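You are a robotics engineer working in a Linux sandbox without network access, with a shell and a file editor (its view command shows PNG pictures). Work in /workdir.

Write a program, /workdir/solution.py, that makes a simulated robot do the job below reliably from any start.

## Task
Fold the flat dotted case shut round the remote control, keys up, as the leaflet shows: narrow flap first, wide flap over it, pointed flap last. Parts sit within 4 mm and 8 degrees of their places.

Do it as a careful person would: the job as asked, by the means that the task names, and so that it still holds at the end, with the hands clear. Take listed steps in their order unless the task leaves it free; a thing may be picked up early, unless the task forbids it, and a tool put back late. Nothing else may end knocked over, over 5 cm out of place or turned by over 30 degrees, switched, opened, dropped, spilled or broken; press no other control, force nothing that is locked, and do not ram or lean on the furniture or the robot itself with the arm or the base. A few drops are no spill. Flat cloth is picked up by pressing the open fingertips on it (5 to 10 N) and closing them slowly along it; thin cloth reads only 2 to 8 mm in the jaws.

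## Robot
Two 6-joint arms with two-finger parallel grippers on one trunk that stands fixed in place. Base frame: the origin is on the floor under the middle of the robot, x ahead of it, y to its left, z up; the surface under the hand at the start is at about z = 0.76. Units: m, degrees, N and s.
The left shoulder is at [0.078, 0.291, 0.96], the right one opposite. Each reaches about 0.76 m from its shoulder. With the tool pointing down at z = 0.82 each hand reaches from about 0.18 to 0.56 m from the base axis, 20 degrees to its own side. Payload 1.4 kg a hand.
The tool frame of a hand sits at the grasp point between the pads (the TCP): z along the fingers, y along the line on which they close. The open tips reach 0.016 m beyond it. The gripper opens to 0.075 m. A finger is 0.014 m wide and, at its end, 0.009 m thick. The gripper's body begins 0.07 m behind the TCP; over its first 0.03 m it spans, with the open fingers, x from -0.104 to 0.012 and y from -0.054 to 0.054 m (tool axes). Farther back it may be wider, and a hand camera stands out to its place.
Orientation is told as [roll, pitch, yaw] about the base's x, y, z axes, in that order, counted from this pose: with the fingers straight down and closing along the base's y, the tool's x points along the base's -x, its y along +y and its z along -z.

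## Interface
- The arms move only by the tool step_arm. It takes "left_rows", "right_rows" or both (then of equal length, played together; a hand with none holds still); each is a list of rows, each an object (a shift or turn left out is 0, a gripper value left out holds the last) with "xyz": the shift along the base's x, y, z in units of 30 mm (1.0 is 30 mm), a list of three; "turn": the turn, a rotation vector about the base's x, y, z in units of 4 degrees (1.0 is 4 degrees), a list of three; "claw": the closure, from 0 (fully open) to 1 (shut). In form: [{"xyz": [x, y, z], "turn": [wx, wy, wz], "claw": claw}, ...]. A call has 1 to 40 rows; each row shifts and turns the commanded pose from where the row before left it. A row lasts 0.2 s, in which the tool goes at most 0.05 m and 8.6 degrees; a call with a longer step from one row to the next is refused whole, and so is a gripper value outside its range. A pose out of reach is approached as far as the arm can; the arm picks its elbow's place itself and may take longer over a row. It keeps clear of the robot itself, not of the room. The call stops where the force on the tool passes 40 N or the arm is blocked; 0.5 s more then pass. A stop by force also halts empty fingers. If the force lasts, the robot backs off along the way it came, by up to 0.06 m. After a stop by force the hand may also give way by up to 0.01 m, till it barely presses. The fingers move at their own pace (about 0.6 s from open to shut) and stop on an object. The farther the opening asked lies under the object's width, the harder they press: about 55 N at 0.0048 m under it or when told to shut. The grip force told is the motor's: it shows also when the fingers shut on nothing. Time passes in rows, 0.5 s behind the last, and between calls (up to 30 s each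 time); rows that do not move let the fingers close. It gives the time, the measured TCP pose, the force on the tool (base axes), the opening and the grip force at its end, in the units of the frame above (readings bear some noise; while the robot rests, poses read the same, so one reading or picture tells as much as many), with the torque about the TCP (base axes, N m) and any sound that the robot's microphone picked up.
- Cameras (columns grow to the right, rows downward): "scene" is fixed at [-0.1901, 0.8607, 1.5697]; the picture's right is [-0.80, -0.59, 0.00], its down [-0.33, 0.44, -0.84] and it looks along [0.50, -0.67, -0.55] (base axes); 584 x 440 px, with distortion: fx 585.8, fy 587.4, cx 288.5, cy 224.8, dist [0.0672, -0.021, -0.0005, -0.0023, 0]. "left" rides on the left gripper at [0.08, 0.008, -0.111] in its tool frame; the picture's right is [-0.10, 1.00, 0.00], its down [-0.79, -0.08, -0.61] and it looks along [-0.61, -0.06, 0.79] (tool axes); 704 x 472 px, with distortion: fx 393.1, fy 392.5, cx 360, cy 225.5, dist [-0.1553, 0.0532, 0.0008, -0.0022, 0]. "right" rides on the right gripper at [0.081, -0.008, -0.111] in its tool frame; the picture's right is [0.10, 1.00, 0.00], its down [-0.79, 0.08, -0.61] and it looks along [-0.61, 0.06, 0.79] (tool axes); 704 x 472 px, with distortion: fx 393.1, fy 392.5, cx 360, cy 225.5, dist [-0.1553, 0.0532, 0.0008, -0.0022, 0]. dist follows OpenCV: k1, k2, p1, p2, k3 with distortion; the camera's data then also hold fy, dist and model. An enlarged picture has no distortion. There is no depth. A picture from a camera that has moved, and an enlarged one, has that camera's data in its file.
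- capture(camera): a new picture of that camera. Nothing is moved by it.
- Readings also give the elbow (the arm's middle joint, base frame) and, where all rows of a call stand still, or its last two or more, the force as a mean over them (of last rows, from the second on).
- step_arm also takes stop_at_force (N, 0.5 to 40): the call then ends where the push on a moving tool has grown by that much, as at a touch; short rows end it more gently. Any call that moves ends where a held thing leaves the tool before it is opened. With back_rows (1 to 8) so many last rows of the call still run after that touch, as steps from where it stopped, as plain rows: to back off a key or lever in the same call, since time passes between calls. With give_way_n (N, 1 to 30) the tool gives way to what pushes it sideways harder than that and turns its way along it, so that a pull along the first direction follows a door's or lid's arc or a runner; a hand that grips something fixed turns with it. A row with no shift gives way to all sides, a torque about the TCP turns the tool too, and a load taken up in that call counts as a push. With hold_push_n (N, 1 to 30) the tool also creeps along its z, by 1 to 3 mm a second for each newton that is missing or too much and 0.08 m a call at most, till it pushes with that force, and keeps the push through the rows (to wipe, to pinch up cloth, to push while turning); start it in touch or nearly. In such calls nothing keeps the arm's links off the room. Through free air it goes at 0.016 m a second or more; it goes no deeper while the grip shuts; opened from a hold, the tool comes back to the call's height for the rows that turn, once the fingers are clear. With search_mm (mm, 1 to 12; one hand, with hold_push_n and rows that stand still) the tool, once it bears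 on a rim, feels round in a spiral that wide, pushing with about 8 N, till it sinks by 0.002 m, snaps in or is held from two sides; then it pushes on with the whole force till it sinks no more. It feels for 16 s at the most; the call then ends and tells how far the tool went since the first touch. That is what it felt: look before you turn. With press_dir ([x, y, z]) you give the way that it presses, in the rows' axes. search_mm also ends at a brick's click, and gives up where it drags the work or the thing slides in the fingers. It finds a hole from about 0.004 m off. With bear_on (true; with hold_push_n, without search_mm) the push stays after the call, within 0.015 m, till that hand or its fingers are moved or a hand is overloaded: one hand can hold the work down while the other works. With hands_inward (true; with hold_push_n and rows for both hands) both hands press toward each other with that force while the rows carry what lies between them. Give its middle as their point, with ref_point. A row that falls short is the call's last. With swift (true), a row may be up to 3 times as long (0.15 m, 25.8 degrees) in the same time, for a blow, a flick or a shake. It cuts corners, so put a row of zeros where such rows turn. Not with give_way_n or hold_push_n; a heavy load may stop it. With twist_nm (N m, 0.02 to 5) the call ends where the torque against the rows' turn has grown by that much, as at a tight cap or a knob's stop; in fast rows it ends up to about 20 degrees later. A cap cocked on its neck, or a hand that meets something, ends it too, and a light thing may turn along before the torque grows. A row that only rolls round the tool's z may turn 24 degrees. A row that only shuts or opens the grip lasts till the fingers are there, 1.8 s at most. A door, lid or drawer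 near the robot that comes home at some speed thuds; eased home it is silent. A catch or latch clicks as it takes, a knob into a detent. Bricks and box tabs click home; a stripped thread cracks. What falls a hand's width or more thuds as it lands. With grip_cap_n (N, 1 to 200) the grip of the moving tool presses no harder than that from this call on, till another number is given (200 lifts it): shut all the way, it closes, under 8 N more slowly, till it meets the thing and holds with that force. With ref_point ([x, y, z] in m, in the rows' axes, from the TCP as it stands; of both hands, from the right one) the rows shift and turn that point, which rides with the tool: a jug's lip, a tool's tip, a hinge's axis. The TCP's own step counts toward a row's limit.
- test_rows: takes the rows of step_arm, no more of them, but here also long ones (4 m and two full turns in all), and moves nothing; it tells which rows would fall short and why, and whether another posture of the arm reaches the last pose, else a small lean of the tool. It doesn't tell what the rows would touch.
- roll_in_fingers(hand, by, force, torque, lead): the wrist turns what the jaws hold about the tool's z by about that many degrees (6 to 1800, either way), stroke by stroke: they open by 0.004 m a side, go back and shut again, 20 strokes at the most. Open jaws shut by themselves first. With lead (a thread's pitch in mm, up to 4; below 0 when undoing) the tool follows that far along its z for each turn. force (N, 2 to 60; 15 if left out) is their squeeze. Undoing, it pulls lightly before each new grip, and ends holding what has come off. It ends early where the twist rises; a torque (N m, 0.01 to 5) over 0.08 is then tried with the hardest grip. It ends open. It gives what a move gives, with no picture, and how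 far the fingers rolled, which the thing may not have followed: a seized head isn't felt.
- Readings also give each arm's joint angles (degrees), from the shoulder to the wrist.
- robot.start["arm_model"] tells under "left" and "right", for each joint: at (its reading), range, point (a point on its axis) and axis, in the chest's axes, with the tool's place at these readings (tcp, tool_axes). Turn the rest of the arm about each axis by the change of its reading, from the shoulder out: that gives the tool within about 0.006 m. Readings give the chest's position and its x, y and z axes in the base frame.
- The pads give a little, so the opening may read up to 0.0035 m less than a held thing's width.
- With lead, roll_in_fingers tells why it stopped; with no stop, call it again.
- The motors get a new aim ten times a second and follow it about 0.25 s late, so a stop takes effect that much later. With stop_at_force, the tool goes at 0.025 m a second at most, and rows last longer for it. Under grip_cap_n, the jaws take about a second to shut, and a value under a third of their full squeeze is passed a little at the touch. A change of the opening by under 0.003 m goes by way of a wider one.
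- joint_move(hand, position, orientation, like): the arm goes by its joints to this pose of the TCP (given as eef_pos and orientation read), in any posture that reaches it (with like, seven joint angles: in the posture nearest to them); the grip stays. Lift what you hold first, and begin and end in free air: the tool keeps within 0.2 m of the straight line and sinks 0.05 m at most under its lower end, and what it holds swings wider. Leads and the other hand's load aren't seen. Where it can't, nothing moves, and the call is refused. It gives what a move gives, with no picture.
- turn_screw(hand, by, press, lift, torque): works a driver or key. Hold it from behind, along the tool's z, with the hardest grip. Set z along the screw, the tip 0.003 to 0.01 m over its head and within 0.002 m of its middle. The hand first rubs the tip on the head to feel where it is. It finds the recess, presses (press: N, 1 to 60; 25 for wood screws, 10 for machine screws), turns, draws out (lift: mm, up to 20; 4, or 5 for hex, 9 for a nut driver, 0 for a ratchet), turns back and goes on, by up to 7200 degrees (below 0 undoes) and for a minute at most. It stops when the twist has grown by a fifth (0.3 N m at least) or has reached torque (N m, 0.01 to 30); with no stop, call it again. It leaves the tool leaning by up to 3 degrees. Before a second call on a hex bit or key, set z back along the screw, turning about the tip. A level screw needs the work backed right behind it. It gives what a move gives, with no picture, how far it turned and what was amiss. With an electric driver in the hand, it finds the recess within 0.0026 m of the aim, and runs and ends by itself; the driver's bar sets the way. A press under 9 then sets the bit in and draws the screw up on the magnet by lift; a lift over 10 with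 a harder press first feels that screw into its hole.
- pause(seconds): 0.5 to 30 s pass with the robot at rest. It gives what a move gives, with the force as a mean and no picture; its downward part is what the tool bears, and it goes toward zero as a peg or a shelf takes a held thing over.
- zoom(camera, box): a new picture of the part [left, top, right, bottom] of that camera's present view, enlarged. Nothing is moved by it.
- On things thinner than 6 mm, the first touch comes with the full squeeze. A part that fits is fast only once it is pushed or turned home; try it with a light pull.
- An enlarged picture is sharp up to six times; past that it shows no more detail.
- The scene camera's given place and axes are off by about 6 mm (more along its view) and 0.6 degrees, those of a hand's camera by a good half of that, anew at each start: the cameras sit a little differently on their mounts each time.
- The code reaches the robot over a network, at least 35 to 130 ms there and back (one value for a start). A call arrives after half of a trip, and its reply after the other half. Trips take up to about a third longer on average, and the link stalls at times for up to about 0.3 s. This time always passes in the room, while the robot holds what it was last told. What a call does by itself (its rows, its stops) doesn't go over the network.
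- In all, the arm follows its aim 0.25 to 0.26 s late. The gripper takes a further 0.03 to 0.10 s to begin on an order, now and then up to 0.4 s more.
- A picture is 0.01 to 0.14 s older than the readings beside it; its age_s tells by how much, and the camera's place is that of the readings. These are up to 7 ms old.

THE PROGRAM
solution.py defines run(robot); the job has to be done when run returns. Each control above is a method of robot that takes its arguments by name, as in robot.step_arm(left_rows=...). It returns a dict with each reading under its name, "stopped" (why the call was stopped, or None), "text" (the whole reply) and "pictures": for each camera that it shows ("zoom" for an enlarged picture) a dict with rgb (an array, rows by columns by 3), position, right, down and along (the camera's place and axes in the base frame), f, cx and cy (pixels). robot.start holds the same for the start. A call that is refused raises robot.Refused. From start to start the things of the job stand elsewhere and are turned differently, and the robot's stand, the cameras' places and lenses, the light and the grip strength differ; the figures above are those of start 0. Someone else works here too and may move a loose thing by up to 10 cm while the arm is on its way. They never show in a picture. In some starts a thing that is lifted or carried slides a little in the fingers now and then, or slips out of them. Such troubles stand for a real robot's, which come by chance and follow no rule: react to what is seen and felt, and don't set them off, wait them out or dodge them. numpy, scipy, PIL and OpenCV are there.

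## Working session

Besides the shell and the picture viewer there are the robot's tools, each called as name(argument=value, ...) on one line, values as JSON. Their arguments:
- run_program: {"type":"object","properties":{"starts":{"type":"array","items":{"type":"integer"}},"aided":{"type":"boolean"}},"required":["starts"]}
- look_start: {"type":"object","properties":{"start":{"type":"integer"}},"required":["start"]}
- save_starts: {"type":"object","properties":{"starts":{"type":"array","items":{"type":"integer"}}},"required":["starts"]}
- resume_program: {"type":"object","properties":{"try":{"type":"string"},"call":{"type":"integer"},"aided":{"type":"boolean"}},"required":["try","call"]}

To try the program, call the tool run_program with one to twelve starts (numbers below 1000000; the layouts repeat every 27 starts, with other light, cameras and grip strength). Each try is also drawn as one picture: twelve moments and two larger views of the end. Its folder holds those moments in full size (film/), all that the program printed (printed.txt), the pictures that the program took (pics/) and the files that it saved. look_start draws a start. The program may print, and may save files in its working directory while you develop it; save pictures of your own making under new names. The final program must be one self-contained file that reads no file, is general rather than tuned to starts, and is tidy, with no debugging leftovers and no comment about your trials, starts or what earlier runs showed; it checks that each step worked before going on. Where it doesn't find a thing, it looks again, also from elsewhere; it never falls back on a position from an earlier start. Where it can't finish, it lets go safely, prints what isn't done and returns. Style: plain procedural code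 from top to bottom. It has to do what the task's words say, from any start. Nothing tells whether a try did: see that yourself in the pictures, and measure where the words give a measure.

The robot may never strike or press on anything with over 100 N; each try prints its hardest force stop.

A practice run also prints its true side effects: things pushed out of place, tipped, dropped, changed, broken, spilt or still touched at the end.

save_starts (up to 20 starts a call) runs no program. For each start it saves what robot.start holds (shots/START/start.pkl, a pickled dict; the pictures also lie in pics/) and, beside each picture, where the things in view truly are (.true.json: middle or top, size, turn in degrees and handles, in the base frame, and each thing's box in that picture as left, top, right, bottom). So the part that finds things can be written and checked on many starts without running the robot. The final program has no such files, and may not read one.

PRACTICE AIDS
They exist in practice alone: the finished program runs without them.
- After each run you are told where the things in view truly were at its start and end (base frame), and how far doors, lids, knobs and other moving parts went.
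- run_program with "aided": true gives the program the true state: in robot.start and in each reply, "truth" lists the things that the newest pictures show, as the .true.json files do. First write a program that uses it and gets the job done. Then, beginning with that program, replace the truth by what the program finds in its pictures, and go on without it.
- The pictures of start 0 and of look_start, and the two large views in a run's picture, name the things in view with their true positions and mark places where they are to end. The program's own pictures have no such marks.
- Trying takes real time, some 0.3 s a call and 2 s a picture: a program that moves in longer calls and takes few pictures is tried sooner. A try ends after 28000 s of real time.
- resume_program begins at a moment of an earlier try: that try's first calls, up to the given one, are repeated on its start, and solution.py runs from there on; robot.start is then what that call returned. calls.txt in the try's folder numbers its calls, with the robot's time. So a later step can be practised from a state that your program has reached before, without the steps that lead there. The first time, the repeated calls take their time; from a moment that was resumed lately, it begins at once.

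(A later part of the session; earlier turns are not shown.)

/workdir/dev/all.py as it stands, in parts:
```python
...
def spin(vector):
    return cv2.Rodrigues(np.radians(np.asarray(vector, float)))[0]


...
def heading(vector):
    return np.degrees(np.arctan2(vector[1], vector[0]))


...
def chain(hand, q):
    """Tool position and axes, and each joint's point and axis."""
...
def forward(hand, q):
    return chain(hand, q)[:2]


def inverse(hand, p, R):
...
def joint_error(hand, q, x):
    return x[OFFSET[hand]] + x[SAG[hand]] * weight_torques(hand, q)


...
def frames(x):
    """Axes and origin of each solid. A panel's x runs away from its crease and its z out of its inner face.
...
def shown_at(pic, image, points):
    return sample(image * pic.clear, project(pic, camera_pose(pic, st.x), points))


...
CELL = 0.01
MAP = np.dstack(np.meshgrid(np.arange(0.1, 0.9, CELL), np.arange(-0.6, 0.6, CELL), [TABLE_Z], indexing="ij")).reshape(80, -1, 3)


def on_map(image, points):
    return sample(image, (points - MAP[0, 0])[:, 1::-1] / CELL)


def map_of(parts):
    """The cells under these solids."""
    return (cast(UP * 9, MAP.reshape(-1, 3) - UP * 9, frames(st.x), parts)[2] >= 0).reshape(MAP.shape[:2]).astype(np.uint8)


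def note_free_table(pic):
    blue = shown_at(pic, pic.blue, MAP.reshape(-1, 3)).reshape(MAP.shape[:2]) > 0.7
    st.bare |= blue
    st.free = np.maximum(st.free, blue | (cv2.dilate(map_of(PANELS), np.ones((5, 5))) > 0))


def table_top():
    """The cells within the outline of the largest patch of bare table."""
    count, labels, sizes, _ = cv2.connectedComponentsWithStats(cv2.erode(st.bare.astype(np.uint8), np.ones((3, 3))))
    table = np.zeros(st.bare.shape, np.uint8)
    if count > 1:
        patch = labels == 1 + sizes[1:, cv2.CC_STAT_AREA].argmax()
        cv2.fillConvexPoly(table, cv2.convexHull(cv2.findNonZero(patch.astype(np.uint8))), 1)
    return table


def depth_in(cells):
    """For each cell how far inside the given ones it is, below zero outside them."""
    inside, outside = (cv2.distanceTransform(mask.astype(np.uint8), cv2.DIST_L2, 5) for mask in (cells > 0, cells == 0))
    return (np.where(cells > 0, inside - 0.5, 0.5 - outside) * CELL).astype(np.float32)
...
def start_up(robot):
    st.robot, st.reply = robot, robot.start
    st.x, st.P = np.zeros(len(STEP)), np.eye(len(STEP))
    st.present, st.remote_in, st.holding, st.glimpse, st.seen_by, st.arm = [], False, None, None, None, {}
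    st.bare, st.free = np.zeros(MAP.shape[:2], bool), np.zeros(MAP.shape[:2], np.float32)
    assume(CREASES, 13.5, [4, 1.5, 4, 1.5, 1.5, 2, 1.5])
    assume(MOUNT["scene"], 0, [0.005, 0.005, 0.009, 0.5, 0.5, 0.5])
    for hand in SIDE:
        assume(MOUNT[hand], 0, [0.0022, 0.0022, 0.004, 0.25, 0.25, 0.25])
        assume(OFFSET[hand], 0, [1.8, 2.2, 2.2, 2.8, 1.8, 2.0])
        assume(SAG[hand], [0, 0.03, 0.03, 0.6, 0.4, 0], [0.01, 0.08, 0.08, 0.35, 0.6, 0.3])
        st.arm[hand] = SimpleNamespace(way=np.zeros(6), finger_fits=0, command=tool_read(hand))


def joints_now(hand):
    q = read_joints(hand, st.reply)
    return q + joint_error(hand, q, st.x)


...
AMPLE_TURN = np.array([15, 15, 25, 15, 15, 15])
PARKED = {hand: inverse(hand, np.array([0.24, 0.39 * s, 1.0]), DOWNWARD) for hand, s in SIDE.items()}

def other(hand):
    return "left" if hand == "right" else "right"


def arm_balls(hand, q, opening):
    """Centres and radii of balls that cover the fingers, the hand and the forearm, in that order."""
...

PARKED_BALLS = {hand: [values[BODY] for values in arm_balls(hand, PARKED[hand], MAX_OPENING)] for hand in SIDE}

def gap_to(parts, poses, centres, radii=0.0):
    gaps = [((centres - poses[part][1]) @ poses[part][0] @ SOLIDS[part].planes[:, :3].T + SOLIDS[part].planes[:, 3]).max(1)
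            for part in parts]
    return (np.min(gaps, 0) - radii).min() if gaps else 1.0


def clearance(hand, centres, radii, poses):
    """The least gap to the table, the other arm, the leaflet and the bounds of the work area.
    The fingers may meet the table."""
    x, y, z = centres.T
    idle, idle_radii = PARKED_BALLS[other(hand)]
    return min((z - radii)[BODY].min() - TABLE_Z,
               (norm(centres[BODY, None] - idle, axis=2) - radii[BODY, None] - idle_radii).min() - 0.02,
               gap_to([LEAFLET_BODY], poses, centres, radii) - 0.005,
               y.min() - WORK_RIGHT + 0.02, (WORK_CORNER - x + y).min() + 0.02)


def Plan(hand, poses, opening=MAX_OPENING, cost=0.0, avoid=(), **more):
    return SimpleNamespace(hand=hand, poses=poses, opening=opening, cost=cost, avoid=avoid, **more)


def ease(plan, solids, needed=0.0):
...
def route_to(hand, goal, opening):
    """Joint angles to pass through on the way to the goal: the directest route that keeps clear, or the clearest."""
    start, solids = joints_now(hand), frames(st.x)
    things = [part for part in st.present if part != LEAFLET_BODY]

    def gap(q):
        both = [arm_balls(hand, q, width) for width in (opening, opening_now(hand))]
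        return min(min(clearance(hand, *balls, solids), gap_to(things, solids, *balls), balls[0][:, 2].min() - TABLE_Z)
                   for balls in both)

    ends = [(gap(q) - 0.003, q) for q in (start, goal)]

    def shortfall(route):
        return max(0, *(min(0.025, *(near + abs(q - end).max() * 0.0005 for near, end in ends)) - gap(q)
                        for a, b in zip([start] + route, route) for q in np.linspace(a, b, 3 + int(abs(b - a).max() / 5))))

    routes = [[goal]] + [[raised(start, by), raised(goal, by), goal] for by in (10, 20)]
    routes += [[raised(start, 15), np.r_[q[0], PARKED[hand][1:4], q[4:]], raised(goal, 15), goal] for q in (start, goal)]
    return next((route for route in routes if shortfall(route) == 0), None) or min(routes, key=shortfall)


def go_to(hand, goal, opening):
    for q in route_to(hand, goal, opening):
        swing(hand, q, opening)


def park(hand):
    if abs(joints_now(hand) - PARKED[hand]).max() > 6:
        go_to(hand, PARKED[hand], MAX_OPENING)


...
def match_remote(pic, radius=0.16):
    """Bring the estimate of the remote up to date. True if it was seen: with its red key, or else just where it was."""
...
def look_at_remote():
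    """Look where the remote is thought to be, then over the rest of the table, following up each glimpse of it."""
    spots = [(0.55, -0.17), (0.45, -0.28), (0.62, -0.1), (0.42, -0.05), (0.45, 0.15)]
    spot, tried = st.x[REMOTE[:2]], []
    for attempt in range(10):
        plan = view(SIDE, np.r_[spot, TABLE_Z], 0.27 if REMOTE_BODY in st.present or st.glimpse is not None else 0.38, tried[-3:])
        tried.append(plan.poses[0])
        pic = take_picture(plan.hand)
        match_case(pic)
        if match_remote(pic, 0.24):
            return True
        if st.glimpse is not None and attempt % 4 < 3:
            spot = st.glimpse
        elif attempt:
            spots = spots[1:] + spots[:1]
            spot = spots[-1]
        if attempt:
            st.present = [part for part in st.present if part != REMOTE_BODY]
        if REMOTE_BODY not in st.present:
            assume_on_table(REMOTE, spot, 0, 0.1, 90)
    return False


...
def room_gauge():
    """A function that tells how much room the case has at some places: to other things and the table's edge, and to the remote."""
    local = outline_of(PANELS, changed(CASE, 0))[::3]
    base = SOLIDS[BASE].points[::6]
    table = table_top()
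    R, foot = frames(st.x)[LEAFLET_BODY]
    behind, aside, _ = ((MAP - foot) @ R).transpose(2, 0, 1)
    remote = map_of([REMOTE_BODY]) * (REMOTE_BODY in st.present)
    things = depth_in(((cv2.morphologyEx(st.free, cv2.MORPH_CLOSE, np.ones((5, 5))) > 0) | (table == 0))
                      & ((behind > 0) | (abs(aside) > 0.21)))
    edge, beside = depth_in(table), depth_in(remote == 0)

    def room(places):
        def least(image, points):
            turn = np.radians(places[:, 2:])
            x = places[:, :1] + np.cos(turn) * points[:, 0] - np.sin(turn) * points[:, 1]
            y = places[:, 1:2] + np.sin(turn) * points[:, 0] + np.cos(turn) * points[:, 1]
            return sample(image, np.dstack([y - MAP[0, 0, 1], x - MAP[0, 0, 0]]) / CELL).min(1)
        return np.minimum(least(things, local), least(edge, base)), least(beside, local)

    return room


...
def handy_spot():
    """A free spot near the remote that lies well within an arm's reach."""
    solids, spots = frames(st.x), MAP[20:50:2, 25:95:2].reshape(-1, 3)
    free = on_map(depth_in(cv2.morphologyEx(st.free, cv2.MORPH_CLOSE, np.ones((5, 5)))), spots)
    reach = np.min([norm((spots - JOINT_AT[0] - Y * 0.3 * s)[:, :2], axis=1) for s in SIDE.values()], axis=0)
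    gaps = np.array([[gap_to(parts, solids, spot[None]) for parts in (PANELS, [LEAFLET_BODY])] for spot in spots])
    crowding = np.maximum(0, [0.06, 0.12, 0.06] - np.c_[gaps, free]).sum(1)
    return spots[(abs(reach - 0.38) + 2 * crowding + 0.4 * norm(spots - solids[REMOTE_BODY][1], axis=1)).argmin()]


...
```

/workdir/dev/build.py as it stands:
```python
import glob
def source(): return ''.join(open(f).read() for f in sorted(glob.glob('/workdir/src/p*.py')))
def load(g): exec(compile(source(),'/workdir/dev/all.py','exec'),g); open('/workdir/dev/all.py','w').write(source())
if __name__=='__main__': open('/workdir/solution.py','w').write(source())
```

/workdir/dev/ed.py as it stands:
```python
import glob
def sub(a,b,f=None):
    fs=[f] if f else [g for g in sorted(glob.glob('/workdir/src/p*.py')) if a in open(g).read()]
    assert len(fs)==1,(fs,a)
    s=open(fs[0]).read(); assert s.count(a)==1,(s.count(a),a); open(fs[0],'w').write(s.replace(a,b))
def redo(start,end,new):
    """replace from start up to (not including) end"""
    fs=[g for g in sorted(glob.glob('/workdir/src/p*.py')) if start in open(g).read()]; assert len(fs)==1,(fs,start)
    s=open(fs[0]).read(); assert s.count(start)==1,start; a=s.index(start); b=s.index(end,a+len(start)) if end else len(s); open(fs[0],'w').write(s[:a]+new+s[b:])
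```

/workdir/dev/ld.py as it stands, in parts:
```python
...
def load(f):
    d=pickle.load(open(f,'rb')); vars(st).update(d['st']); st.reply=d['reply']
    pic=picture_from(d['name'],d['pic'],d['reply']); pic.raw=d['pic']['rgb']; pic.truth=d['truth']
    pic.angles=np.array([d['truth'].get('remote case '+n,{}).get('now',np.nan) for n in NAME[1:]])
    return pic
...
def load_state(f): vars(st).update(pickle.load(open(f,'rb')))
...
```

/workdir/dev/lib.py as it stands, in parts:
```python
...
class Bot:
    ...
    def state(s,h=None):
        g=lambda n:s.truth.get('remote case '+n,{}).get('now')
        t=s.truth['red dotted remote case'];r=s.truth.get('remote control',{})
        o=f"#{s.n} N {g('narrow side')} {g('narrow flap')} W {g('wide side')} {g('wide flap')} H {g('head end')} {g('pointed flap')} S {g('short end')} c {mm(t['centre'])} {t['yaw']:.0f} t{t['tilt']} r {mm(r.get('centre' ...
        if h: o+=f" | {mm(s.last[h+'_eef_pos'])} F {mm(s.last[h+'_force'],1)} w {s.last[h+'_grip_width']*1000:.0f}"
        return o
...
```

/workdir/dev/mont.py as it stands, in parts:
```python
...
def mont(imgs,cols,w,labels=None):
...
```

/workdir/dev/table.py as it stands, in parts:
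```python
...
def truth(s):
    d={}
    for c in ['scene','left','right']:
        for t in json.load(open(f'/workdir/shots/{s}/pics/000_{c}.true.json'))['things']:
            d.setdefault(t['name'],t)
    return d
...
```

View /workdir/pics/m_mach.png

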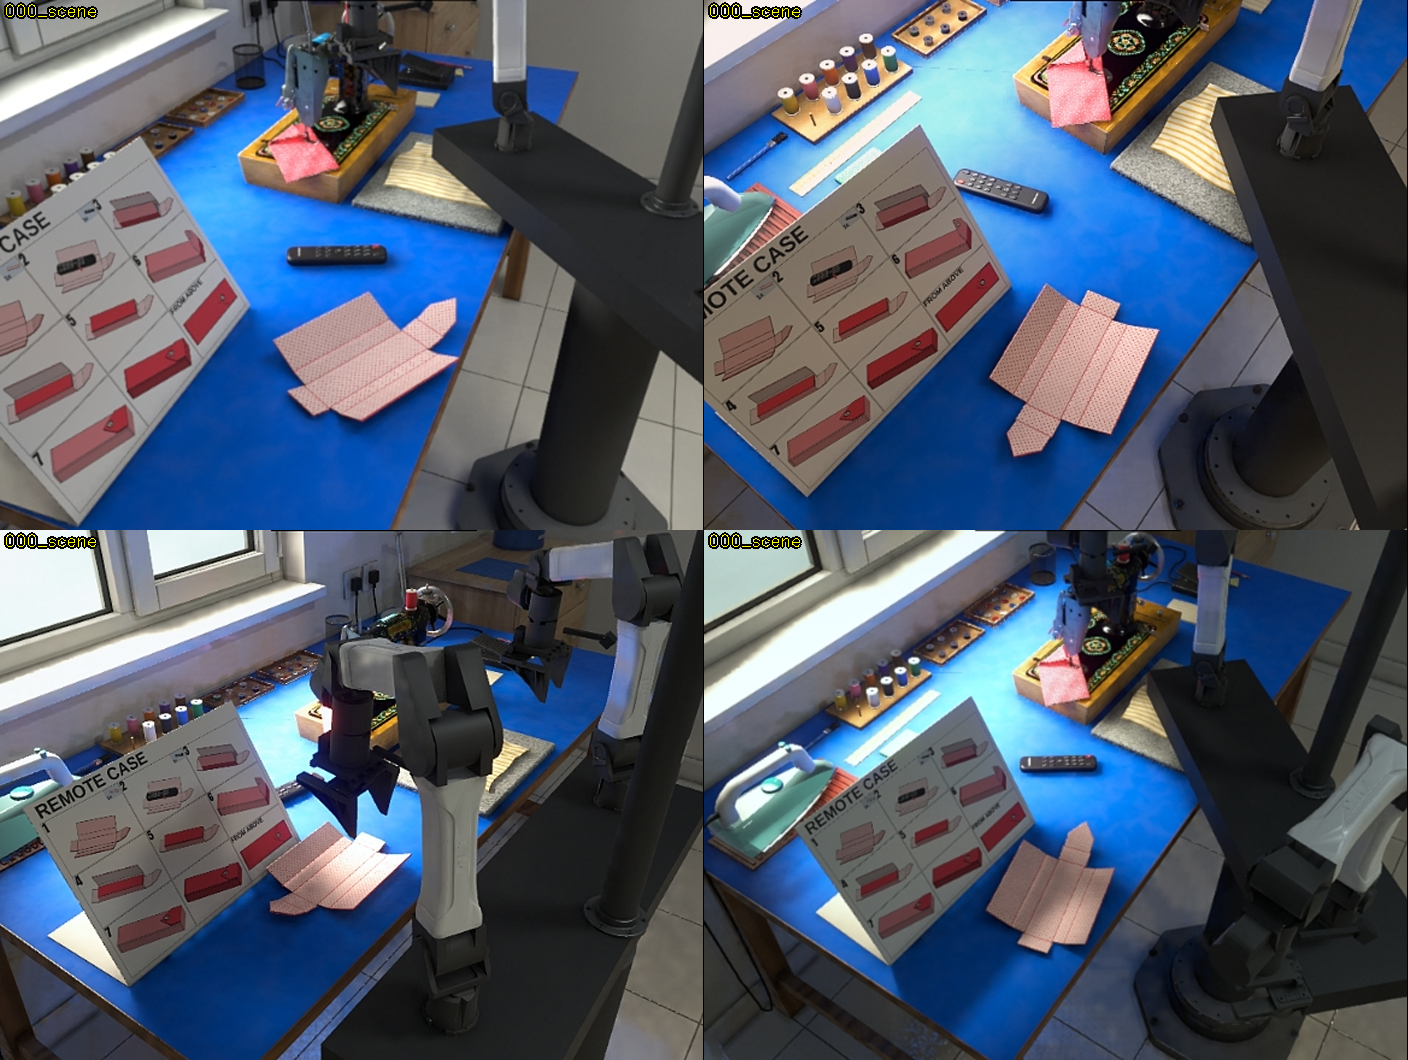

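```bash
cd /workdir; cat dev/hook.py; cat dev/ld.py; python3 - <<'E'
import pickle
m=pickle.load(open('runs/040_start120/moves.pkl','rb')); print(type(m),len(m)); print(m[3] if isinstance(m,list) else m.keys())
E
```

```text
import sys,pickle,time,traceback,copy; sys.path.insert(0,'/workdir/dev')
import numpy as np, build
np.set_printoptions(precision=1,suppress=True,linewidth=200)
NAMES=['narrow side','narrow flap','wide side','wide flap','short end','head end','pointed flap']
class Spy:
    def __init__(s,r,g):
        s.r=r; s.g=g; s.start=r.start; s.Refused=r.Refused; s.n=0; s.truth={}; s.f=open('log.txt','w'); s.note(r.start); s.verbose=0; s.moves=[]; s.t0=time.time()
    def log(s,*a): print(*a,file=s.f,flush=True)
    def note(s,r):
        for t in r.get('truth',[]) or []: s.truth[t['name']]=t
    def angles(s): return np.array([s.truth.get('remote case '+n,{}).get('now',np.nan) for n in NAMES])
    def case(s):
        import data; return data.true_x(s.truth)
    def state(s):
        if 'red dotted remote case' not in s.truth: return ''
        t=s.truth['red dotted remote case']; x=s.case(); r=s.truth.get('remote control',{})
        return 'T '+' '.join(f'{a:.0f}' for a in s.angles())+f" c {x[0]*1000:.0f},{x[1]*1000:.0f},{t['centre'][2]*1000:.0f},{x[5]:.0f},t{t['tilt']} r {x[13]*1000:.0f},{x[14]*1000:.0f},{x[15]*1000:.0f},{(x[18]+90)%180-90:.0f},t{r.get('tilt')}"
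    def __getattr__(s,k):
        def call(**kw):
            r=getattr(s.r,k)(**kw); s.n+=1; s.note(r)
            ex=[l for l in r['text'].split('\n') if not l.startswith(('time_s','left_','right_','chest')) and 'joints allow' not in l and l.strip()]
            if ex and k=='step_arm' or r.get('stopped'): s.log(f'  #{s.n} !',r.get('stopped'),ex)
            if s.verbose and k=='step_arm':
                h='left' if 'left_rows' in kw else 'right'; s.log(f'  #{s.n}',h[0],len(kw[h+'_rows']),s.state(),'F',np.array(r[h+'_force']).round(),f"w {r[h+'_grip_width']*1000:.1f}")
            if k=='step_arm':
                h='left' if 'left_rows' in kw else 'right'; st=s.g['st']
                s.moves.append(dict(n=s.n,hand=h,rows=kw[h+'_rows'],q=s.g['read_joints'](h,r),F=r[h+'_force'],text=r['text'],t=r['time_s'],belief=st.arm[h].command,by=[f.name for f in traceback.extract_stack()[-5:-1]],kw={a:b for a,b in kw.items() if 'rows' not in a}))
            if k in('capture','zoom'):
                st=s.g['st']; pickle.dump(dict(name=kw['camera'],pic=list(r['pictures'].values())[0],reply={a:b for a,b in st.reply.items() if a not in('pictures','truth')},st={a:copy.deepcopy(b) for a,b in vars(st).items() if a not in('robot','reply','pics','pic')},truth=dict(s.truth)),open(f'p{s.n:03d}.pkl','wb'))
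            return r
        return call
    def est(s):
        g=s.g; st=g['st']; x=st.x; R=g['euler'](x[3:6]); Rr,at=g['frames'](x)[8]; rel=(at-x[:3])@R*1000
        out='E '+' '.join(f'{a:.0f}' for a in x[6:13])+f' c {x[0]*1000:.0f},{x[1]*1000:.0f},{x[5]:.0f}'
        if 8 in st.present: out+=f" r {rel[0]:.1f},{rel[1]:.1f},{rel[2]:.1f},{(g['heading'](Rr[:,0])-x[5]+180)%360-180:.1f}"
        return out
    def save(s,name='state'):
        pickle.dump(dict(moves=s.moves,start={h:s.g['read_joints'](h,s.start) for h in('left','right')}),open('moves.pkl','wb'))
        pickle.dump({a:b for a,b in vars(s.g['st']).items() if a not in('robot',)}|dict(truth=s.truth,reply={a:b for a,b in s.g['st'].reply.items() if a!='pictures'}),open(f'{name}.pkl','wb'))
def install(g,robot,names=()):
    spy=Spy(robot,g); seen={}
    def wrapf(n,f):
        def w(*a,**k):
            spy.log(f'#{spy.n} t{time.time()-spy.t0:.0f} > {n}',*[g['NAME'][b] if isinstance(b,int) and i==0 else b for i,b in enumerate(a) if isinstance(b,(str,int,float,np.ndarray))])
            return f(*a,**k)
        return w
    def wrapm(n,f):
        def w(pic,*a,**k):
            seen.clear(); seen['fits']=0; t0=time.time(); r=f(pic,*a,**k); res=seen.get('r'); ex=''
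            if n=='match_case':
                c=g['colour_clues'](pic); ex="mis %.2f"%g['misfit'](pic,c,g['st'].x)[0] if c else ''
            spy.log(f'#{spy.n}',n[6:],pic.name[0],r,f'{res.share:.2f} n{res.met.sum():.0f}' if res else '',ex,f"f{seen['fits']}",spy.est(),'|',spy.state())
            return r
        return w
    ad=g['adopt']; fe=g['fit_edges']
    def adopt(r): seen['r']=r; ad(r)
    def fit_edges(*a): seen['fits']=seen.get('fits',0)+1; return fe(*a)
    g['adopt']=adopt; g['fit_edges']=fit_edges
    for n in names: g[n]=wrapf(n,g[n])
    for n in('match_case','match_remote'): g[n]=wrapm(n,g[n])
    gl=g['glide']
    def glide(hand,poses,*a,**k):
        r=gl(hand,poses,*a,**k)
        if spy.verbose: spy.log('     ~miss',(g['tool_now'](hand)[0]-poses[-1][0])@g['euler'](g['st'].x[3:6])*1000)
        return r
    g['glide']=glide
    nd=g['nudge']
    def nudge(hand,pose):
        nd(hand,pose); p,R=g['tool_now'](hand)
        spy.log('     ~',(p+R[:,2]*0.016-pose[0]-pose[1][:,2]*0.016)@g['euler'](g['st'].x[3:6])*1000,f"{np.linalg.norm(g['spin_between'](R,pose[1])):.1f}")
    g['nudge']=nudge
    g['print']=lambda *a:(spy.log('PRINT',*a),print(*a))
    ap=g['approach']
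    def approach(mk,what,*a,**k):
        p=ap(mk,what,*a,**k)
        spy.log(f'   plan {what}: {p.hand} ease {p.ease:.2f} cost {p.cost:.2f} q',g['inverse'](p.hand,*p.poses[1]).round()); return p
    g['approach']=approach
    return spy
import sys,pickle,glob; sys.path.insert(0,'/workdir/dev')
import build,data; from mont import mont
build.load(globals())
np.set_printoptions(precision=1,suppress=True,linewidth=200)
def load(f):
    d=pickle.load(open(f,'rb')); vars(st).update(d['st']); st.reply=d['reply']
    pic=picture_from(d['name'],d['pic'],d['reply']); pic.raw=d['pic']['rgb']; pic.truth=d['truth']
    pic.angles=np.array([d['truth'].get('remote case '+n,{}).get('now',np.nan) for n in NAME[1:]])
    return pic
def classes(pic): return (np.dstack([pic.blue,(1-pic.blue-pic.red).clip(0,1)*pic.light,pic.red])*255*(0.3+0.7*pic.clear[...,None])).astype(np.uint8)
def load_state(f): vars(st).update(pickle.load(open(f,'rb')))
def overlay(pic,r,im=None):
    im=pic.raw[...,::-1].copy() if im is None else im
    if hasattr(r,'edges'):
        uv=project(pic,camera_pose(pic,r.x),placed(frames(r.x),r.edges.owner,r.edges.local))
        for p,h in zip(uv,r.hits): cv2.circle(im,tuple(int(v) for v in p.round()),1 if h else 2,(0,255,0) if h else (0,255,255),-1)
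    return im
import json,table
class FakeRobot:
    def __init__(s,n): s.start=pickle.load(open(f'/workdir/shots/{n}/start.pkl','rb'))
def shot(n,name='scene'):
    r=FakeRobot(n); start_up(r); pic=picture_from(name,r.start['pictures'][name],r.start); pic.raw=r.start['pictures'][name]['rgb']; pic.truth=table.truth(n); return pic
def wire(pic,x,parts,im,col=(0,255,0),s=1):
    poses=frames(x)
    for part in parts:
        P=SOLIDS[part].points; uv=project(pic,camera_pose(pic,x),placed(poses,np.full(len(P),part),P))
        for p in uv: cv2.circle(im,tuple(int(v) for v in (p*s).round()),1,col,-1)
    return im
<class 'dict'> 2
dict_keys(['moves', 'start'])
```

```bash
cd /workdir; cat > dev/near.py <<'E'
# least gaps of the logged arm paths to the true machine and leaflet: python3 dev/near.py prefix...
import sys; sys.path.insert(0,'/workdir/dev')
from ld import *
import os
def layouts():
    f='/workdir/dev/layouts.pkl'
    if os.path.exists(f): return pickle.load(open(f,'rb'))
    out={}
    for d in sorted(glob.glob('/workdir/runs/03[4-9]*')+glob.glob('/workdir/runs/04*')):
        n=int(d.split('start')[1])%27
        if not os.path.exists(d+'/state.pkl'): continue
        T=pickle.load(open(d+'/state.pkl','rb'))['truth']
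        for k in ('needle bar','presser foot','sewing machine base','pressing board','leaflet','finished green remote cover'):
            if k in T: out.setdefault(n,{}).setdefault(k,T[k])
    for n in range(40):
        T=table.truth(n)
        for k in ('needle bar','presser foot','sewing machine base','pressing board'):
            if k in T: out.setdefault(n%27,{}).setdefault(k,T[k])
    res={}
    for n,T in out.items():
        yaw=-90 if n in (0,4,5,11,14,16,17,18,20,26) else -135
        u=spin(UP*yaw)[:,0]; v=np.array([u[1],-u[0],0])
        for k,(a,b) in {'needle bar':(0,0),'presser foot':(0,-0.014),'sewing machine base':(0.136,-0.008),'pressing board':(0.073,0.274)}.items():
            if k in T: res[n]=((np.array(T[k]['centre'])-a*u-b*v)*[1,1,0],u,v); break
    pickle.dump(res,open(f,'wb')); return res
LAY=layouts()
BOXES={'head':([-0.025,-0.085,0.83],[0.05,0.025,1.03]),'bar':([-0.008,-0.025,0.83],[0.008,0.008,1.07]),'arm':([0,-0.045,0.93],[0.3,0.03,1.012]),'pillar':([0.19,-0.06,0.8],[0.34,0.06,1.06]),
       'base':([-0.111,-0.123,0.76],[0.383,0.107,0.826]),'cloth':([-0.153,-0.076,0.8],[0.076,0.094,0.84]),'board':([-0.107,0.129,0.76],[0.253,0.419,0.783])}
def machine_gap(n,c,r):
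    o,u,v=LAY[n%27]; loc=np.c_[(c-o)@u,(c-o)@v,c[:,2]]
    return {k:(norm(np.maximum(0,np.maximum(np.array(lo)-loc,loc-hi)),axis=1)-r).min() for k,(lo,hi) in BOXES.items()}
if __name__=='__main__':
  for d in sorted((f for p in sys.argv[1:] for f in glob.glob(f'/workdir/runs/{p}*')),key=lambda d:int(d.split('start')[1])%27):
    if not os.path.exists(d+'/moves.pkl'): continue
    n=int(d.split('start')[1]); M=pickle.load(open(d+'/moves.pkl','rb')); load_state(d+'/state.pkl'); q=dict(M['start']); worst={}
    solids=frames(st.x)
    for m in M['moves']:
        h=m['hand']; a,b=q[h],m['q']; q[h]=b
        for k in np.linspace(a,b,2+int(abs(b-a).max()/4)):
            c,r=arm_balls(h,k+joint_error(h,k,st.x),0.075)
            g=machine_gap(n,c,r) if h=='right' and n%27 in LAY else {}
            g['leaf']=gap_to([LEAFLET_BODY],solids,c,r)
            for kk,vv in g.items():
                kk='tall' if kk in('head','bar','arm','pillar') else 'low' if kk in('base','cloth','board') else kk
                worst.setdefault(kk,{}); worst[kk][m['n']]=min(worst[kk].get(m['n'],9),vv)
    print(d[14:],f'L{n%27}',*[f"{k}: "+' '.join(f'{v*1000:.0f}@{i}' for i,v in sorted(w.items(),key=lambda p:p[1])[:3])+' |' for k,w in worst.items()])
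E
python3 - <<'E'
import sys; sys.path.insert(0,'/workdir/dev')
from near import *
for n in sorted(LAY): o,u,v=LAY[n]; print(n,(o[:2]*1000).round(),round(heading(u)),end='; ')
E
python3 dev/near.py 038 039 040 037
```

```text
0 [ 697. -390.] -90; 1 [ 323. -521.] -135; 2 [ 323. -450.] -135; 3 [ 288. -556.] -135; 4 [ 647. -440.] -90; 5 [ 747. -440.] -90; 6 [ 323. -592.] -135; 7 [ 359. -486.] -135; 8 [ 429. -415.] -135; 9 [ 394. -521.] -135; 10 [ 394. -450.] -135; 11 [ 647. -440.] -90; 12 [ 323. -451.] -135; 13 [ 359. -556.] -135; 14 [ 747. -440.] -90; 15 [ 324. -521.] -135; 16 [ 697. -390.] -90; 17 [ 699. -367.] -90; 18 [ 747. -440.] -90; 19 [ 323. -521.] -135; 20 [ 697. -390.] -90; 21 [ 359. -556.] -135; 22 [ 394. -450.] -135; 23 [ 323. -592.] -135; 24 [ 323. -592.] -135; 25 [ 359. -556.] -135; 26 [ 747. -440.] -90; 038_start0 L0 leaf: 0@239 0@240 1@241 | tall: 98@30 98@31 100@28 | low: 20@50 20@51 22@49 |
038_start1 L1 leaf: 8@111 8@112 8@47 | tall: 48@154 48@309 48@80 | low: 97@41 106@309 124@53 |
038_start2 L2 leaf: 6@47 9@117 9@118 | tall: -1@41 -1@301 -0@55 | low: -15@46 -15@47 -13@45 |
039_start111 L3 leaf: -1@102 -1@103 1@104 | tall: 71@3 71@14 75@286 | low: 95@40 95@41 95@42 |
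039_start112 L4 leaf: 26@94 26@95 26@96 | tall: 139@228 151@38 182@24 | low: 82@228 90@43 90@44 |
039_start113 L5 leaf: 14@246 14@247 15@248 | tall: 213@151 219@46 219@47 | low: 52@46 52@47 54@45 |
039_start114 L6 leaf: 3@124 3@125 4@126 | tall: 32@3 111@195 111@213 | low: 60@100 60@101 61@99 |
039_start115 L7 leaf: 19@85 19@86 20@87 | tall: -0@3 16@26 17@38 | low: -16@43 -16@44 -16@42 |
039_start116 L8 leaf: 52@81 52@79 54@85 | tall: -2@28 -1@43 18@14 | low: -1@251 -1@252 -1@253 |
040_start117 L9 leaf: 36@106 36@107 37@108 | tall: 30@3 68@36 73@151 | low: 62@249 62@250 64@252 |
040_start118 L10 leaf: 0@88 0@89 1@87 | tall: 6@39 9@3 21@149 | low: 29@41 34@39 56@44 |
040_start119 L11 leaf: 7@79 7@80 9@81 | tall: 142@26 144@24 174@165 | low: 44@24 44@26 56@43 |
040_start120 L12 leaf: 1@122 1@123 3@124 | tall: -1@38 -1@329 1@331 | low: 54@38 71@40 77@45 |
040_start121 L13 leaf: 25@64 25@65 26@63 | tall: 64@22 64@24 78@26 | low: 38@45 38@46 40@44 |
040_start122 L14 leaf: 26@281 26@282 27@283 | tall: 190@26 192@50 192@51 | low: 48@49 48@50 49@51 |
037_start20 L20 leaf: 19@79 19@80 21@81 | tall: 148@238 166@36 187@280 | low: 70@40 70@41 70@42 |
037_start22 L22 leaf: 47@70 63@59 64@61 | tall: 17@154 27@3 30@107 | low: -1@66 -1@67 0@68 |
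037_start23 L23 leaf: 11@87 11@88 13@47 | tall: 110@323 110@345 110@57 | low: 72@46 72@47 72@45 |
038_start24 L24 leaf: 6@103 6@104 8@105 | tall: 108@44 109@65 109@86 | low: 59@47 59@48 59@46 |
037_start24 L24 leaf: 33@28 33@29 34@30 | tall: 109@3 109@14 207@22 | low: 123@31 123@32 124@33 |
038_start25 L25 leaf: 43@47 59@30 61@77 | tall: 24@3 87@77 90@319 | low: 52@41 52@43 66@46 |
037_start25 L25 leaf: 14@60 32@106 32@107 | tall: 24@3 71@22 71@24 | low: 54@51 54@53 65@55 |
038_start26 L26 leaf: 37@118 37@119 37@120 | tall: 151@30 151@31 152@24 | low: 10@55 10@56 10@57 |
037_start26 L26 leaf: 52@302 52@303 53@304 | tall: 151@69 151@71 152@77 | low: 37@46 40@61 50@109 |
```

```bash
cd /workdir; python3 - <<'E'
import re
s=open('dev/near.py').read()
s=s.replace("q=dict(M['start']); worst={}","q=dict(M['start']); worst={}; op={'left':0.075,'right':0.075}; by={}")
s=s.replace("q[h]=b\n","q[h]=b; by[m['n']]=m['by'][0][:6]+'/'+m['by'][1][:6]\n        op[h]=float(re.search(h+r'_grip_width: (\\S+)',m['text']).group(1))\n")
s=s.replace("st.x),0.075)","st.x),op[h])").replace("import os","import os,re")
s=s.replace("f'{v*1000:.0f}@{i}' for i,v in sorted(w.items(),key=lambda p:p[1])[:3]","f'{v*1000:.0f}@{i}:{by[i]}' for i,v in sorted(w.items(),key=lambda p:p[1])[:2] if v<0.03")
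open('dev/near.py','w').write(s)
E
python3 dev/near.py 038 039 040 037;  python3 - <<'E'
import sys; sys.path.insert(0,'/workdir/dev')
from near import *
for d,ns in (('038_start2',(45,46,47)),('039_start115',(42,43,44)),('039_start116',(251,252)),('037_start22',(66,67)),('038_start26',(55,)),('040_start121',(22,24,26))):
    M=pickle.load(open(f'/workdir/runs/{d}/moves.pkl','rb')); load_state(f'/workdir/runs/{d}/state.pkl'); n=int(d.split('start')[1])
    for m in M['moves']:
        if m['n'] in ns:
            q=m['q']+joint_error(m['hand'],m['q'],st.x); p,R=forward(m['hand'],q); o,u,v=LAY[n%27]; c,r=arm_balls(m['hand'],q,0.066)
            print(d,m['n'],m['hand'],m['by'],p*1000,'uv',round((p-o)@u*1000),round((p-o)@v*1000),{k:round(g*1000) for k,g in machine_gap(n,c,r).items() if g<0.03},m['F'], 'leaf',round(1000*gap_to([LEAFLET_BODY],frames(st.x),c,r)))
E
```

```text
038_start0 L0 leaf: 19@239:glide/glide 19@240:settle/nudge | tall:  | low: 20@50:w/carry_ 20@51:glide/glide |
038_start1 L1 leaf: 12@47:glide/glide 13@48:settle/nudge | tall:  | low:  |
038_start2 L2 leaf: 6@47:glide/glide | tall: -1@41:go_to/swing -0@55:go_to/swing | low: -15@46:w/carry_ -15@47:glide/glide |
039_start111 L3 leaf: 27@45:glide/glide 28@102:glide/glide | tall:  | low:  |
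039_start112 L4 leaf: 26@94:glide/glide 26@95:settle/nudge | tall:  | low:  |
039_start113 L5 leaf:  | tall:  | low:  |
039_start114 L6 leaf: 14@101:glide/glide 25@77:go_to/swing | tall:  | low:  |
039_start115 L7 leaf: 29@84:glide/glide 29@85:settle/nudge | tall: -0@3:go_to/swing 16@26:go_to/swing | low: -16@43:w/carry_ -16@44:glide/glide |
039_start116 L8 leaf:  | tall: -2@28:go_to/swing -1@43:go_to/swing | low: 12@251:glide/glide 12@252:settle/nudge |
040_start117 L9 leaf:  | tall: 30@3:go_to/swing | low:  |
040_start118 L10 leaf: 25@87:glide/glide 25@88:settle/nudge | tall: 6@39:go_to/swing 9@3:go_to/swing | low:  |
040_start119 L11 leaf: 22@49:glide/glide 27@310:settle/nudge | tall:  | low:  |
040_start120 L12 leaf: 21@134:go_to/swing | tall: -1@38:go_to/swing -1@329:go_to/swing | low:  |
040_start121 L13 leaf: 25@64:push/nudge 25@65:glide/glide | tall:  | low:  |
040_start122 L14 leaf:  | tall:  | low:  |
037_start20 L20 leaf:  | tall:  | low:  |
037_start22 L22 leaf:  | tall: 17@154:go_to/swing 27@3:go_to/swing | low: -1@66:glide/glide -1@67:settle/nudge |
037_start23 L23 leaf: 13@47:glide/glide 25@87:glide/glide | tall:  | low:  |
038_start24 L24 leaf: 12@57:glide/glide 28@103:glide/glide | tall:  | low:  |
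037_start24 L24 leaf:  | tall:  | low:  |
038_start25 L25 leaf:  | tall: 24@3:go_to/swing | low:  |
037_start25 L25 leaf: 15@60:glide/glide | tall: 24@3:go_to/swing | low:  |
038_start26 L26 leaf:  | tall:  | low: 10@55:settle/nudge 10@56:settle/nudge |
037_start26 L26 leaf:  | tall:  | low:  |
038_start2 45 right ['glide', 'glide', 'follow', 'play_rows'] [ 461.3 -216.4  780.8] uv -263 67 {'base': 11, 'cloth': -13} [0.4, 0.7, 0.5] leaf 90
038_start2 46 right ['w', 'carry_remote', 'set_jaws', 'play_rows'] [ 460.3 -216.6  778.7] uv -262 68 {'base': 10, 'cloth': -15} [-0.7, 0.0, 1.4] leaf 90
038_start2 47 right ['glide', 'glide', 'follow', 'play_rows'] [404.7  74.6 838.5] uv -429 313 {} [-2.0, -1.4, -0.7] leaf 126
039_start115 42 right ['glide', 'glide', 'follow', 'play_rows'] [ 496.6 -256.2  778.5] uv -260 65 {'base': 6, 'cloth': -16} [0.6, -0.1, 1.4] leaf 128
039_start115 43 right ['w', 'carry_remote', 'set_jaws', 'play_rows'] [ 496.8 -256.5  778.4] uv -260 65 {'base': 6, 'cloth': -16} [-1.3, -0.3, 1.0] leaf 128
039_start115 44 right ['glide', 'glide', 'follow', 'play_rows'] [455.2  25.3 837.4] uv -430 294 {} [-1.0, -1.1, -0.8] leaf 149
039_start116 251 right ['glide', 'glide', 'follow', 'play_rows'] [ 303.9 -110.2  782.3] uv -127 304 {'board': -1} [0.3, 0.2, -0.4] leaf 234
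039_start116 252 right ['settle', 'nudge', 'nudge', 'play_rows'] [ 306.  -107.4  779. ] uv -131 305 {'board': -1} [-0.1, 0.2, -0.6] leaf 232
037_start22 66 right ['glide', 'glide', 'follow', 'play_rows'] [ 563.  -185.   778.1] uv -307 68 {'cloth': -1} [-0.6, 0.0, 2.7] leaf 71
037_start22 67 right ['settle', 'nudge', 'nudge', 'play_rows'] [ 562.9 -184.   778.8] uv -308 69 {'cloth': 0} [0.0, 0.3, -0.4] leaf 70
038_start26 55 right ['settle', 'nudge', 'nudge', 'play_rows'] [ 620.9 -135.3  781.2] uv -305 126 {'cloth': 10} [2.8, -0.1, -0.6] leaf 116
040_start121 22 right ['go_to', 'swing', 'follow', 'play_rows'] [ 443.8 -323.6  947.8] uv -224 104 {} [0.1, 0.5, 0.6] leaf 148
040_start121 24 right ['go_to', 'swing', 'follow', 'play_rows'] [ 560.3 -211.5  895.7] uv -386 101 {} [-1.2, 0.2, 0.5] leaf 31
040_start121 26 right ['go_to', 'swing', 'follow', 'play_rows'] [ 233.2 -388.5 1001.5] uv -29 207 {} [-0.3, 0.6, 0.5] leaf 322
```

```bash
cd /workdir; python3 - <<'E'
import sys; sys.path.insert(0,'/workdir/dev')
from near import *
print(PARKED)
for q in ([-26.6,-5,100,85,90,-26],[0,-15,105,70,90,0],[0,-20,105,70,90,0],[-10,-25,105,70,90,0],[-20,-25,105,70,90,0],[-20,-30,105,75,90,0],[-20,-30,100,80,90,0],[-25,-30,110,65,90,0],[-20,-35,110,70,90,0]):
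    q=np.array(q,float)*[-1,1,1,1,1,1]
    p,R=forward('right',q); c,r=arm_balls('right',q,0.075)
    print(q,(p*1000).round(),R[:,2].round(2),'low',round((c[:,2]-r).min(),3),'minx',round((c[:,0]-r)[:-5].min(),3),'gap',min(round(1000*min(machine_gap(n,c,r).values())) for n in range(27)))
E
```

```text
{'left': array([-21.9,  -6.6, 106.2,  80.3,  90. , -21.9]), 'right': array([-21.9,  -6.6, 106.2,  80.3,  90. , -21.9])}
[ 26.6  -5.  100.   85.   90.  -26. ] [ 253. -225. 1021.] [ 0.  0. -1.] low 1.005 minx 0.17 gap 157
[ -0. -15. 105.  70.  90.   0.] [ 298. -300. 1034.] [ 0.3 -0.  -0.9] low 1.017 minx 0.143 gap 70
[ -0. -20. 105.  70.  90.   0.] [ 290. -300. 1053.] [ 0.4 -0.  -0.9] low 1.036 minx 0.129 gap 74
[ 10. -25. 105.  70.  90.   0.] [ 278. -262. 1071.] [ 0.5  0.1 -0.9] low 1.054 minx 0.113 gap 118
[ 20. -25. 105.  70.  90.   0.] [ 268. -224. 1071.] [ 0.5  0.2 -0.9] low 1.054 minx 0.11 gap 156
[ 20. -30. 105.  75.  90.   0.] [ 240. -235. 1080.] [ 0.5  0.2 -0.9] low 1.063 minx 0.081 gap 158
[ 20. -30. 100.  80.  90.   0.] [ 229. -239. 1099.] [ 0.5  0.2 -0.9] low 1.082 minx 0.07 gap 164
[ 25. -30. 110.  65.  90.   0.] [ 260. -207. 1068.] [ 0.5  0.2 -0.8] low 1.052 minx 0.102 gap 173
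[ 20. -35. 110.  70.  90.   0.] [ 240. -235. 1076.] [ 0.5  0.2 -0.8] low 1.059 minx 0.077 gap 157
```

```bash
cd /workdir; python3 - <<'E'
import sys; sys.path.insert(0,'/workdir/dev')
from near import *
for q in ([-5,-12,108,78,90,-5],[-10,-20,105,78,90,-10],[-10,-25,100,80,90,0],[-20,-25,100,78,90,0],[-20,-30,100,78,90,0],[-20,-30,95,78,90,0],[-15,-25,95,78,90,0],[-20,-35,100,75,90,0],[-20,-20,90,78,90,0]):
    q=np.array(q,float)
    p,R=forward('right',q); c,r=arm_balls('right',q,0.075)
    print(q,(p*1000).round(),R[:,2].round(2),'low',round((c[:,2]-r).min(),3),'minx',round((c[:,0]-r)[:-5].min(),3),'gap',min(round(1000*min(machine_gap(n,c,r).values())) for n in range(27)),'elbow',chain('right',q)[2][2].round(2)*1000)
E
cat runs/040_start120/calls.txt | sed -n 1,5p | cut -c1-200; python3 -c "
import pickle; s=pickle.load(open('/workdir/shots/0/start.pkl','rb')); print(s['arm_model']['right'])"
```

```text
[ -5. -12. 108.  78.  90.  -5.] [ 255. -321. 1009.] [ 0.1 -0.  -1. ] low 0.992 minx 0.125 gap 52 elbow [  30. -300. 1220.]
[-10. -20. 105.  78.  90. -10.] [ 253. -342. 1047.] [ 0.3 -0.1 -1. ] low 1.028 minx 0.104 gap 61 elbow [ -10. -290. 1210.]
[-10. -25. 100.  80.  90.   0.] [ 248. -333. 1084.] [ 0.4 -0.1 -0.9] low 1.068 minx 0.089 gap 86 elbow [ -30. -280. 1200.]
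[-20. -25. 100.  78.  90.   0.] [ 247. -368. 1087.] [ 0.4 -0.2 -0.9] low 1.07 minx 0.092 gap 72 elbow [ -30. -270. 1200.]
[-20. -30. 100.  78.  90.   0.] [ 236. -364. 1102.] [ 0.5 -0.2 -0.8] low 1.085 minx 0.076 gap 89 elbow [ -50. -260. 1190.]
[-20. -30.  95.  78.  90.   0.] [ 242. -366. 1128.] [ 0.6 -0.2 -0.8] low 1.112 minx 0.078 gap 93 elbow [ -50. -260. 1190.]
[-15. -25.  95.  78.  90.   0.] [ 261. -354. 1112.] [ 0.5 -0.1 -0.8] low 1.096 minx 0.097 gap 76 elbow [ -30. -280. 1200.]
[-20. -35. 100.  75.  90.   0.] [ 235. -364. 1122.] [ 0.6 -0.2 -0.8] low 1.106 minx 0.068 gap 97 elbow [ -60. -260. 1180.]
[-20. -20.  90.  78.  90.   0.] [ 276. -378. 1121.] [ 0.5 -0.2 -0.8] low 1.105 minx 0.115 gap 61 elbow [ -10. -280. 1210.]
1 0.1 s capture
2 4.4 s step_arm
3 7.0 s step_arm
4 7.1 s capture
5 10.4 s step_arm
{'at': [-31.27, 5.24, 0.0, 101.13, 73.53, 90.46, -31.03], 'range': [[-148.0, 173.0], [-88.0, 118.0], [0.0, 0.0], [2.0, 175.0], [-88.0, 88.0], [2.0, 178.0], [-118.0, 118.0]], 'point': [[0.06, -0.3, -0.0409], [0.0771, -0.3104, 0.0], [0.0771, -0.3104, 0.0], [0.0977, -0.3229, 0.2629], [0.3131, -0.4537, 0.2514], [0.347, -0.4743, 0.1775], [0.3131, -0.454, 0.1421]], 'axis': [[0.0, 0.0, 1.0], [0.519, 0.8548, 0.0], [0.0, 0.0, 0.0], [0.519, 0.8548, 0.0], [0.519, 0.8548, 0.0], [-0.8548, 0.519, -0.0018], [-0.0027, -0.0078, -1.0]], 'slides': [False, False, False, False, False, False, False], 'tcp': [0.2688, -0.4549, 0.0112], 'tool_axes': [[-1.0, 0.0041, 0.0026], [0.0041, 1.0, -0.0078], [-0.0027, -0.0078, -1.0]]}
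```

```bash
cd /workdir; python3 - <<'E'
import sys; sys.path.insert(0,'/workdir/dev')
from near import *
eyes=[np.array(pickle.load(open(f'shots/{n}/start.pkl','rb'))['pictures']['scene']['position']) for n in range(27)]
print(np.array(eyes).round(2)[:,:].T*100)
G=np.array([(x,y,0.76) for x in np.arange(0.28,0.62,0.02) for y in np.arange(-0.25,0.22,0.02)])
def occl(q):
    c,r=arm_balls('left',q,0.075); J=chain('left',q)[2]
    c=np.vstack([c[BODY],J[1]+np.linspace(0,1,6)[:,None]*(J[2]-J[1]),J[3]+np.linspace(0,1,3)[:,None]*(J[4]-J[3])]); r=np.r_[np.maximum(r[BODY],0.03),[0.04]*9]
    out=[]
    for e in eyes:
        d=G-e; d/=norm(d,axis=1)[:,None]
        out.append((norm(np.cross(d[:,None],(c-e)[None]),axis=2)<r).any(1).mean())
    return np.array(out)
for q in (PARKED['left'],[-20,-28,98,78,90,0],[-40,-28,98,78,90,0],[0,-28,98,78,90,0],[-60,-28,98,78,90,0],[-20,-40,98,78,90,0]):
    o=occl(np.array(q,float)); print(q,(o*100).round().astype(int),round(o.mean()*100))
E
```

```text
[[-19.  54.  51.  43.   9.   2.  75.  63.  43.  86.  71.  -7.  42.  68.  18.  67.   0.   3.  -8.  57.   2.  65.  58.  46.  55.  58. -39.]
 [ 86.  65. 124.  76.  65.  66.  66.  62.  68.  75.  82. 110.  74.  84.  63.  88.  66.  64.  95.  67.  70.  98.  94.  68.  60.  44.  96.]
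 [157. 164. 159. 154. 149. 142. 133. 159. 162. 145. 152. 114. 150. 143. 141. 185. 152. 151. 157. 165. 141. 162. 194. 160. 168. 169. 140.]]
[-21.9  -6.6 106.2  80.3  90.  -21.9] [51  0  3  9 94 66  0  0  6  0  0  0 10  0 91  0 89 91 58  0 63  0  2  4  0  0 26] 25
[-20, -28, 98, 78, 90, 0] [32  0  0  0 82 61  0  0  0  0  0  0  0  0 63  0 73 79 27  0 43  0  0  0  0  0 25] 18
[-40, -28, 98, 78, 90, 0] [49  0  0  0 91 92  0  0  0  0  0  0  0  0 76  0 89 94 48  0 75  0  0  0  0  0 25] 24
[0, -28, 98, 78, 90, 0] [19  0  0  0 54 34  0  0  0  0  0  0  0  0 28  0 56 58  8  0 15  0  0  0  0  0 25] 11
[-60, -28, 98, 78, 90, 0] [71  0  0  0 56 99  0  0  0  0  0  0  0  0 34  0 91 80 62  0 95  0  0  0  0  0 24] 23
[-20, -40, 98, 78, 90, 0] [28  0  0  0 51 43  0  0  0  0  0  0  0  0  8  0 68 70  9  0 22  0  0  0  0  0 23] 12
```

```bash
cd /workdir; cp -r src dev/src_backup_040; python3 - <<'E'
import sys; sys.path.insert(0,'dev')
from ed import *
sub('''PARKED = {hand: inverse(hand, np.array([0.24, 0.39 * s, 1.0]), DOWNWARD) for hand, s in SIDE.items()}''','''PARKED = np.array([-15, -35, 98, 78, 90, 0.0])
LOW_THINGS, TALL_THINGS, TALL_INSET = 0.075, 0.32, 0.05''')
sub("arm_balls(hand, PARKED[hand], MAX_OPENING)","arm_balls(hand, PARKED, MAX_OPENING)")
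sub("PARKED[hand][1:4]","PARKED[1:4]")
sub('''abs(joints_now(hand) - PARKED[hand]).max() > 6:
        go_to(hand, PARKED[hand], MAX_OPENING)''','''abs(joints_now(hand) - PARKED).max() > 6:
        go_to(hand, PARKED, MAX_OPENING)''')
redo('''def clearance(''','''def Plan(''','''def clearance(hand, centres, radii, poses):
    """The least gap to the table, the other arm, the leaflet, the sewing things and the bounds of the work area.
    The fingers may meet the table."""
    x, y, z = (centres - UP * TABLE_Z).T
    idle, idle_radii = PARKED_BALLS[other(hand)]
    inside = on_map(st.taken, centres)
    return min((z - radii)[BODY].min(),
               (norm(centres[BODY, None] - idle, axis=2) - radii[BODY, None] - idle_radii).min() - 0.02,
               gap_to([LEAFLET_BODY], poses, centres, radii) - 0.005,
               (np.maximum(-inside, z - LOW_THINGS) - radii)[BODY].min(),
               (np.maximum(TALL_INSET - inside, z - TALL_THINGS) - radii).min(),
               y.min() - WORK_RIGHT + 0.02, (WORK_CORNER - x + y).min() + 0.02)


''')
redo('''def note_free_table(pic):''','''def table_top():''','''def note_free_table(pic):
    """Mark the cells that show bare or bear the work. On the right, the sewing machine may stand on any other cell."""
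    blue = shown_at(pic, pic.blue, MAP.reshape(-1, 3)).reshape(MAP.shape[:2]) > 0.7
    st.bare |= blue
    st.free = np.maximum(st.free, blue | (cv2.dilate(map_of(set(st.present) - {LEAFLET_BODY}), np.ones((5, 5))) > 0))
    st.taken = depth_in(SEWING_SIDE & (cv2.morphologyEx(free_cells(), cv2.MORPH_OPEN, np.ones((4, 4))) == 0))


def free_cells():
    return cv2.morphologyEx(st.free, cv2.MORPH_CLOSE, np.ones((5, 5)))


''')
sub('''indexing="ij")).reshape(80, -1, 3)
''','''indexing="ij")).reshape(80, -1, 3)
SEWING_SIDE = (MAP[..., 1] < -0.24) & (MAP[..., 0] - MAP[..., 1] > 0.62)
''')
sub("((cv2.morphologyEx(st.free, cv2.MORPH_CLOSE, np.ones((5, 5))) > 0) | (table == 0))\n                      & (","((free_cells() > 0) | (table == 0)) & (")
sub("depth_in(cv2.morphologyEx(st.free, cv2.MORPH_CLOSE, np.ones((5, 5)))), spots)","depth_in(free_cells()), spots)")
sub('''    st.bare, st.free = np.zeros(MAP.shape[:2], bool), np.zeros(MAP.shape[:2], np.float32)''','''    st.bare, st.free, st.taken = np.zeros(MAP.shape[:2], bool), np.zeros(MAP.shape[:2], np.float32), depth_in(SEWING_SIDE)''')
sub('''        if match_remote(pic, 0.24):
            return True
''','''        found = match_remote(pic, 0.24)
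        note_free_table(pic)
        if found:
            return True
''')
E
cat > dev/taken.py <<'E'
import sys; sys.path.insert(0,'/workdir/dev')
from near import *
ims=[];labs=[]
for d in sorted((f for p in sys.argv[2:] for f in glob.glob(f'/workdir/runs/{p}*')),key=lambda d:int(d.split('start')[1])%27):
    n=int(d.split('start')[1]); fs=sorted(glob.glob(d+'/p*.pkl')); bare=None
    for a,b in list(zip(fs,fs[1:]))[1:int(sys.argv[1])]:
        pic=load(a); nxt=pickle.load(open(b,'rb'))['st']
        if nxt['remote_in']: break
        st.x=nxt['x']; st.present=nxt['present']
        if bare is None: bare,free=np.zeros(MAP.shape[:2],bool),np.zeros(MAP.shape[:2],np.float32)
        st.bare,st.free=bare,free; note_free_table(pic); bare,free=st.bare,st.free
    im=np.zeros(MAP.shape[:2]+(3,),np.uint8); im[st.free>0]=(160,60,0); im[st.taken>0]=(90,90,90); im[st.taken>0.05]=(200,200,200)
    im=cv2.resize(im,None,fx=3,fy=3,interpolation=cv2.INTER_NEAREST); o,u,v=LAY[n%27]; worst=9
    for k,(lo,hi) in BOXES.items():
        P=np.array([o+a*u+b*v for a,b in((lo[0],lo[1]),(hi[0],lo[1]),(hi[0],hi[1]),(lo[0],hi[1]))])
        cv2.polylines(im,[(((P-MAP[0,0])[:,1::-1]/CELL+0.5)*3).astype(np.int32)],True,(0,0,255) if hi[2]>0.9 else (0,255,255))
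        if hi[2]>0.9: worst=min(worst,on_map(st.taken,P)[P[:,1]>-0.58].min(initial=9))
    ims.append(im[::-1,::-1]); labs.append(f'{n} {worst*1000:.0f}')
cv2.imwrite('/workdir/pics/taken.png',mont(ims,4,360,labs))
E
python3 dev/taken.py 16 038 039 040 037_start22 037_start23
```

```text
(no output)
```

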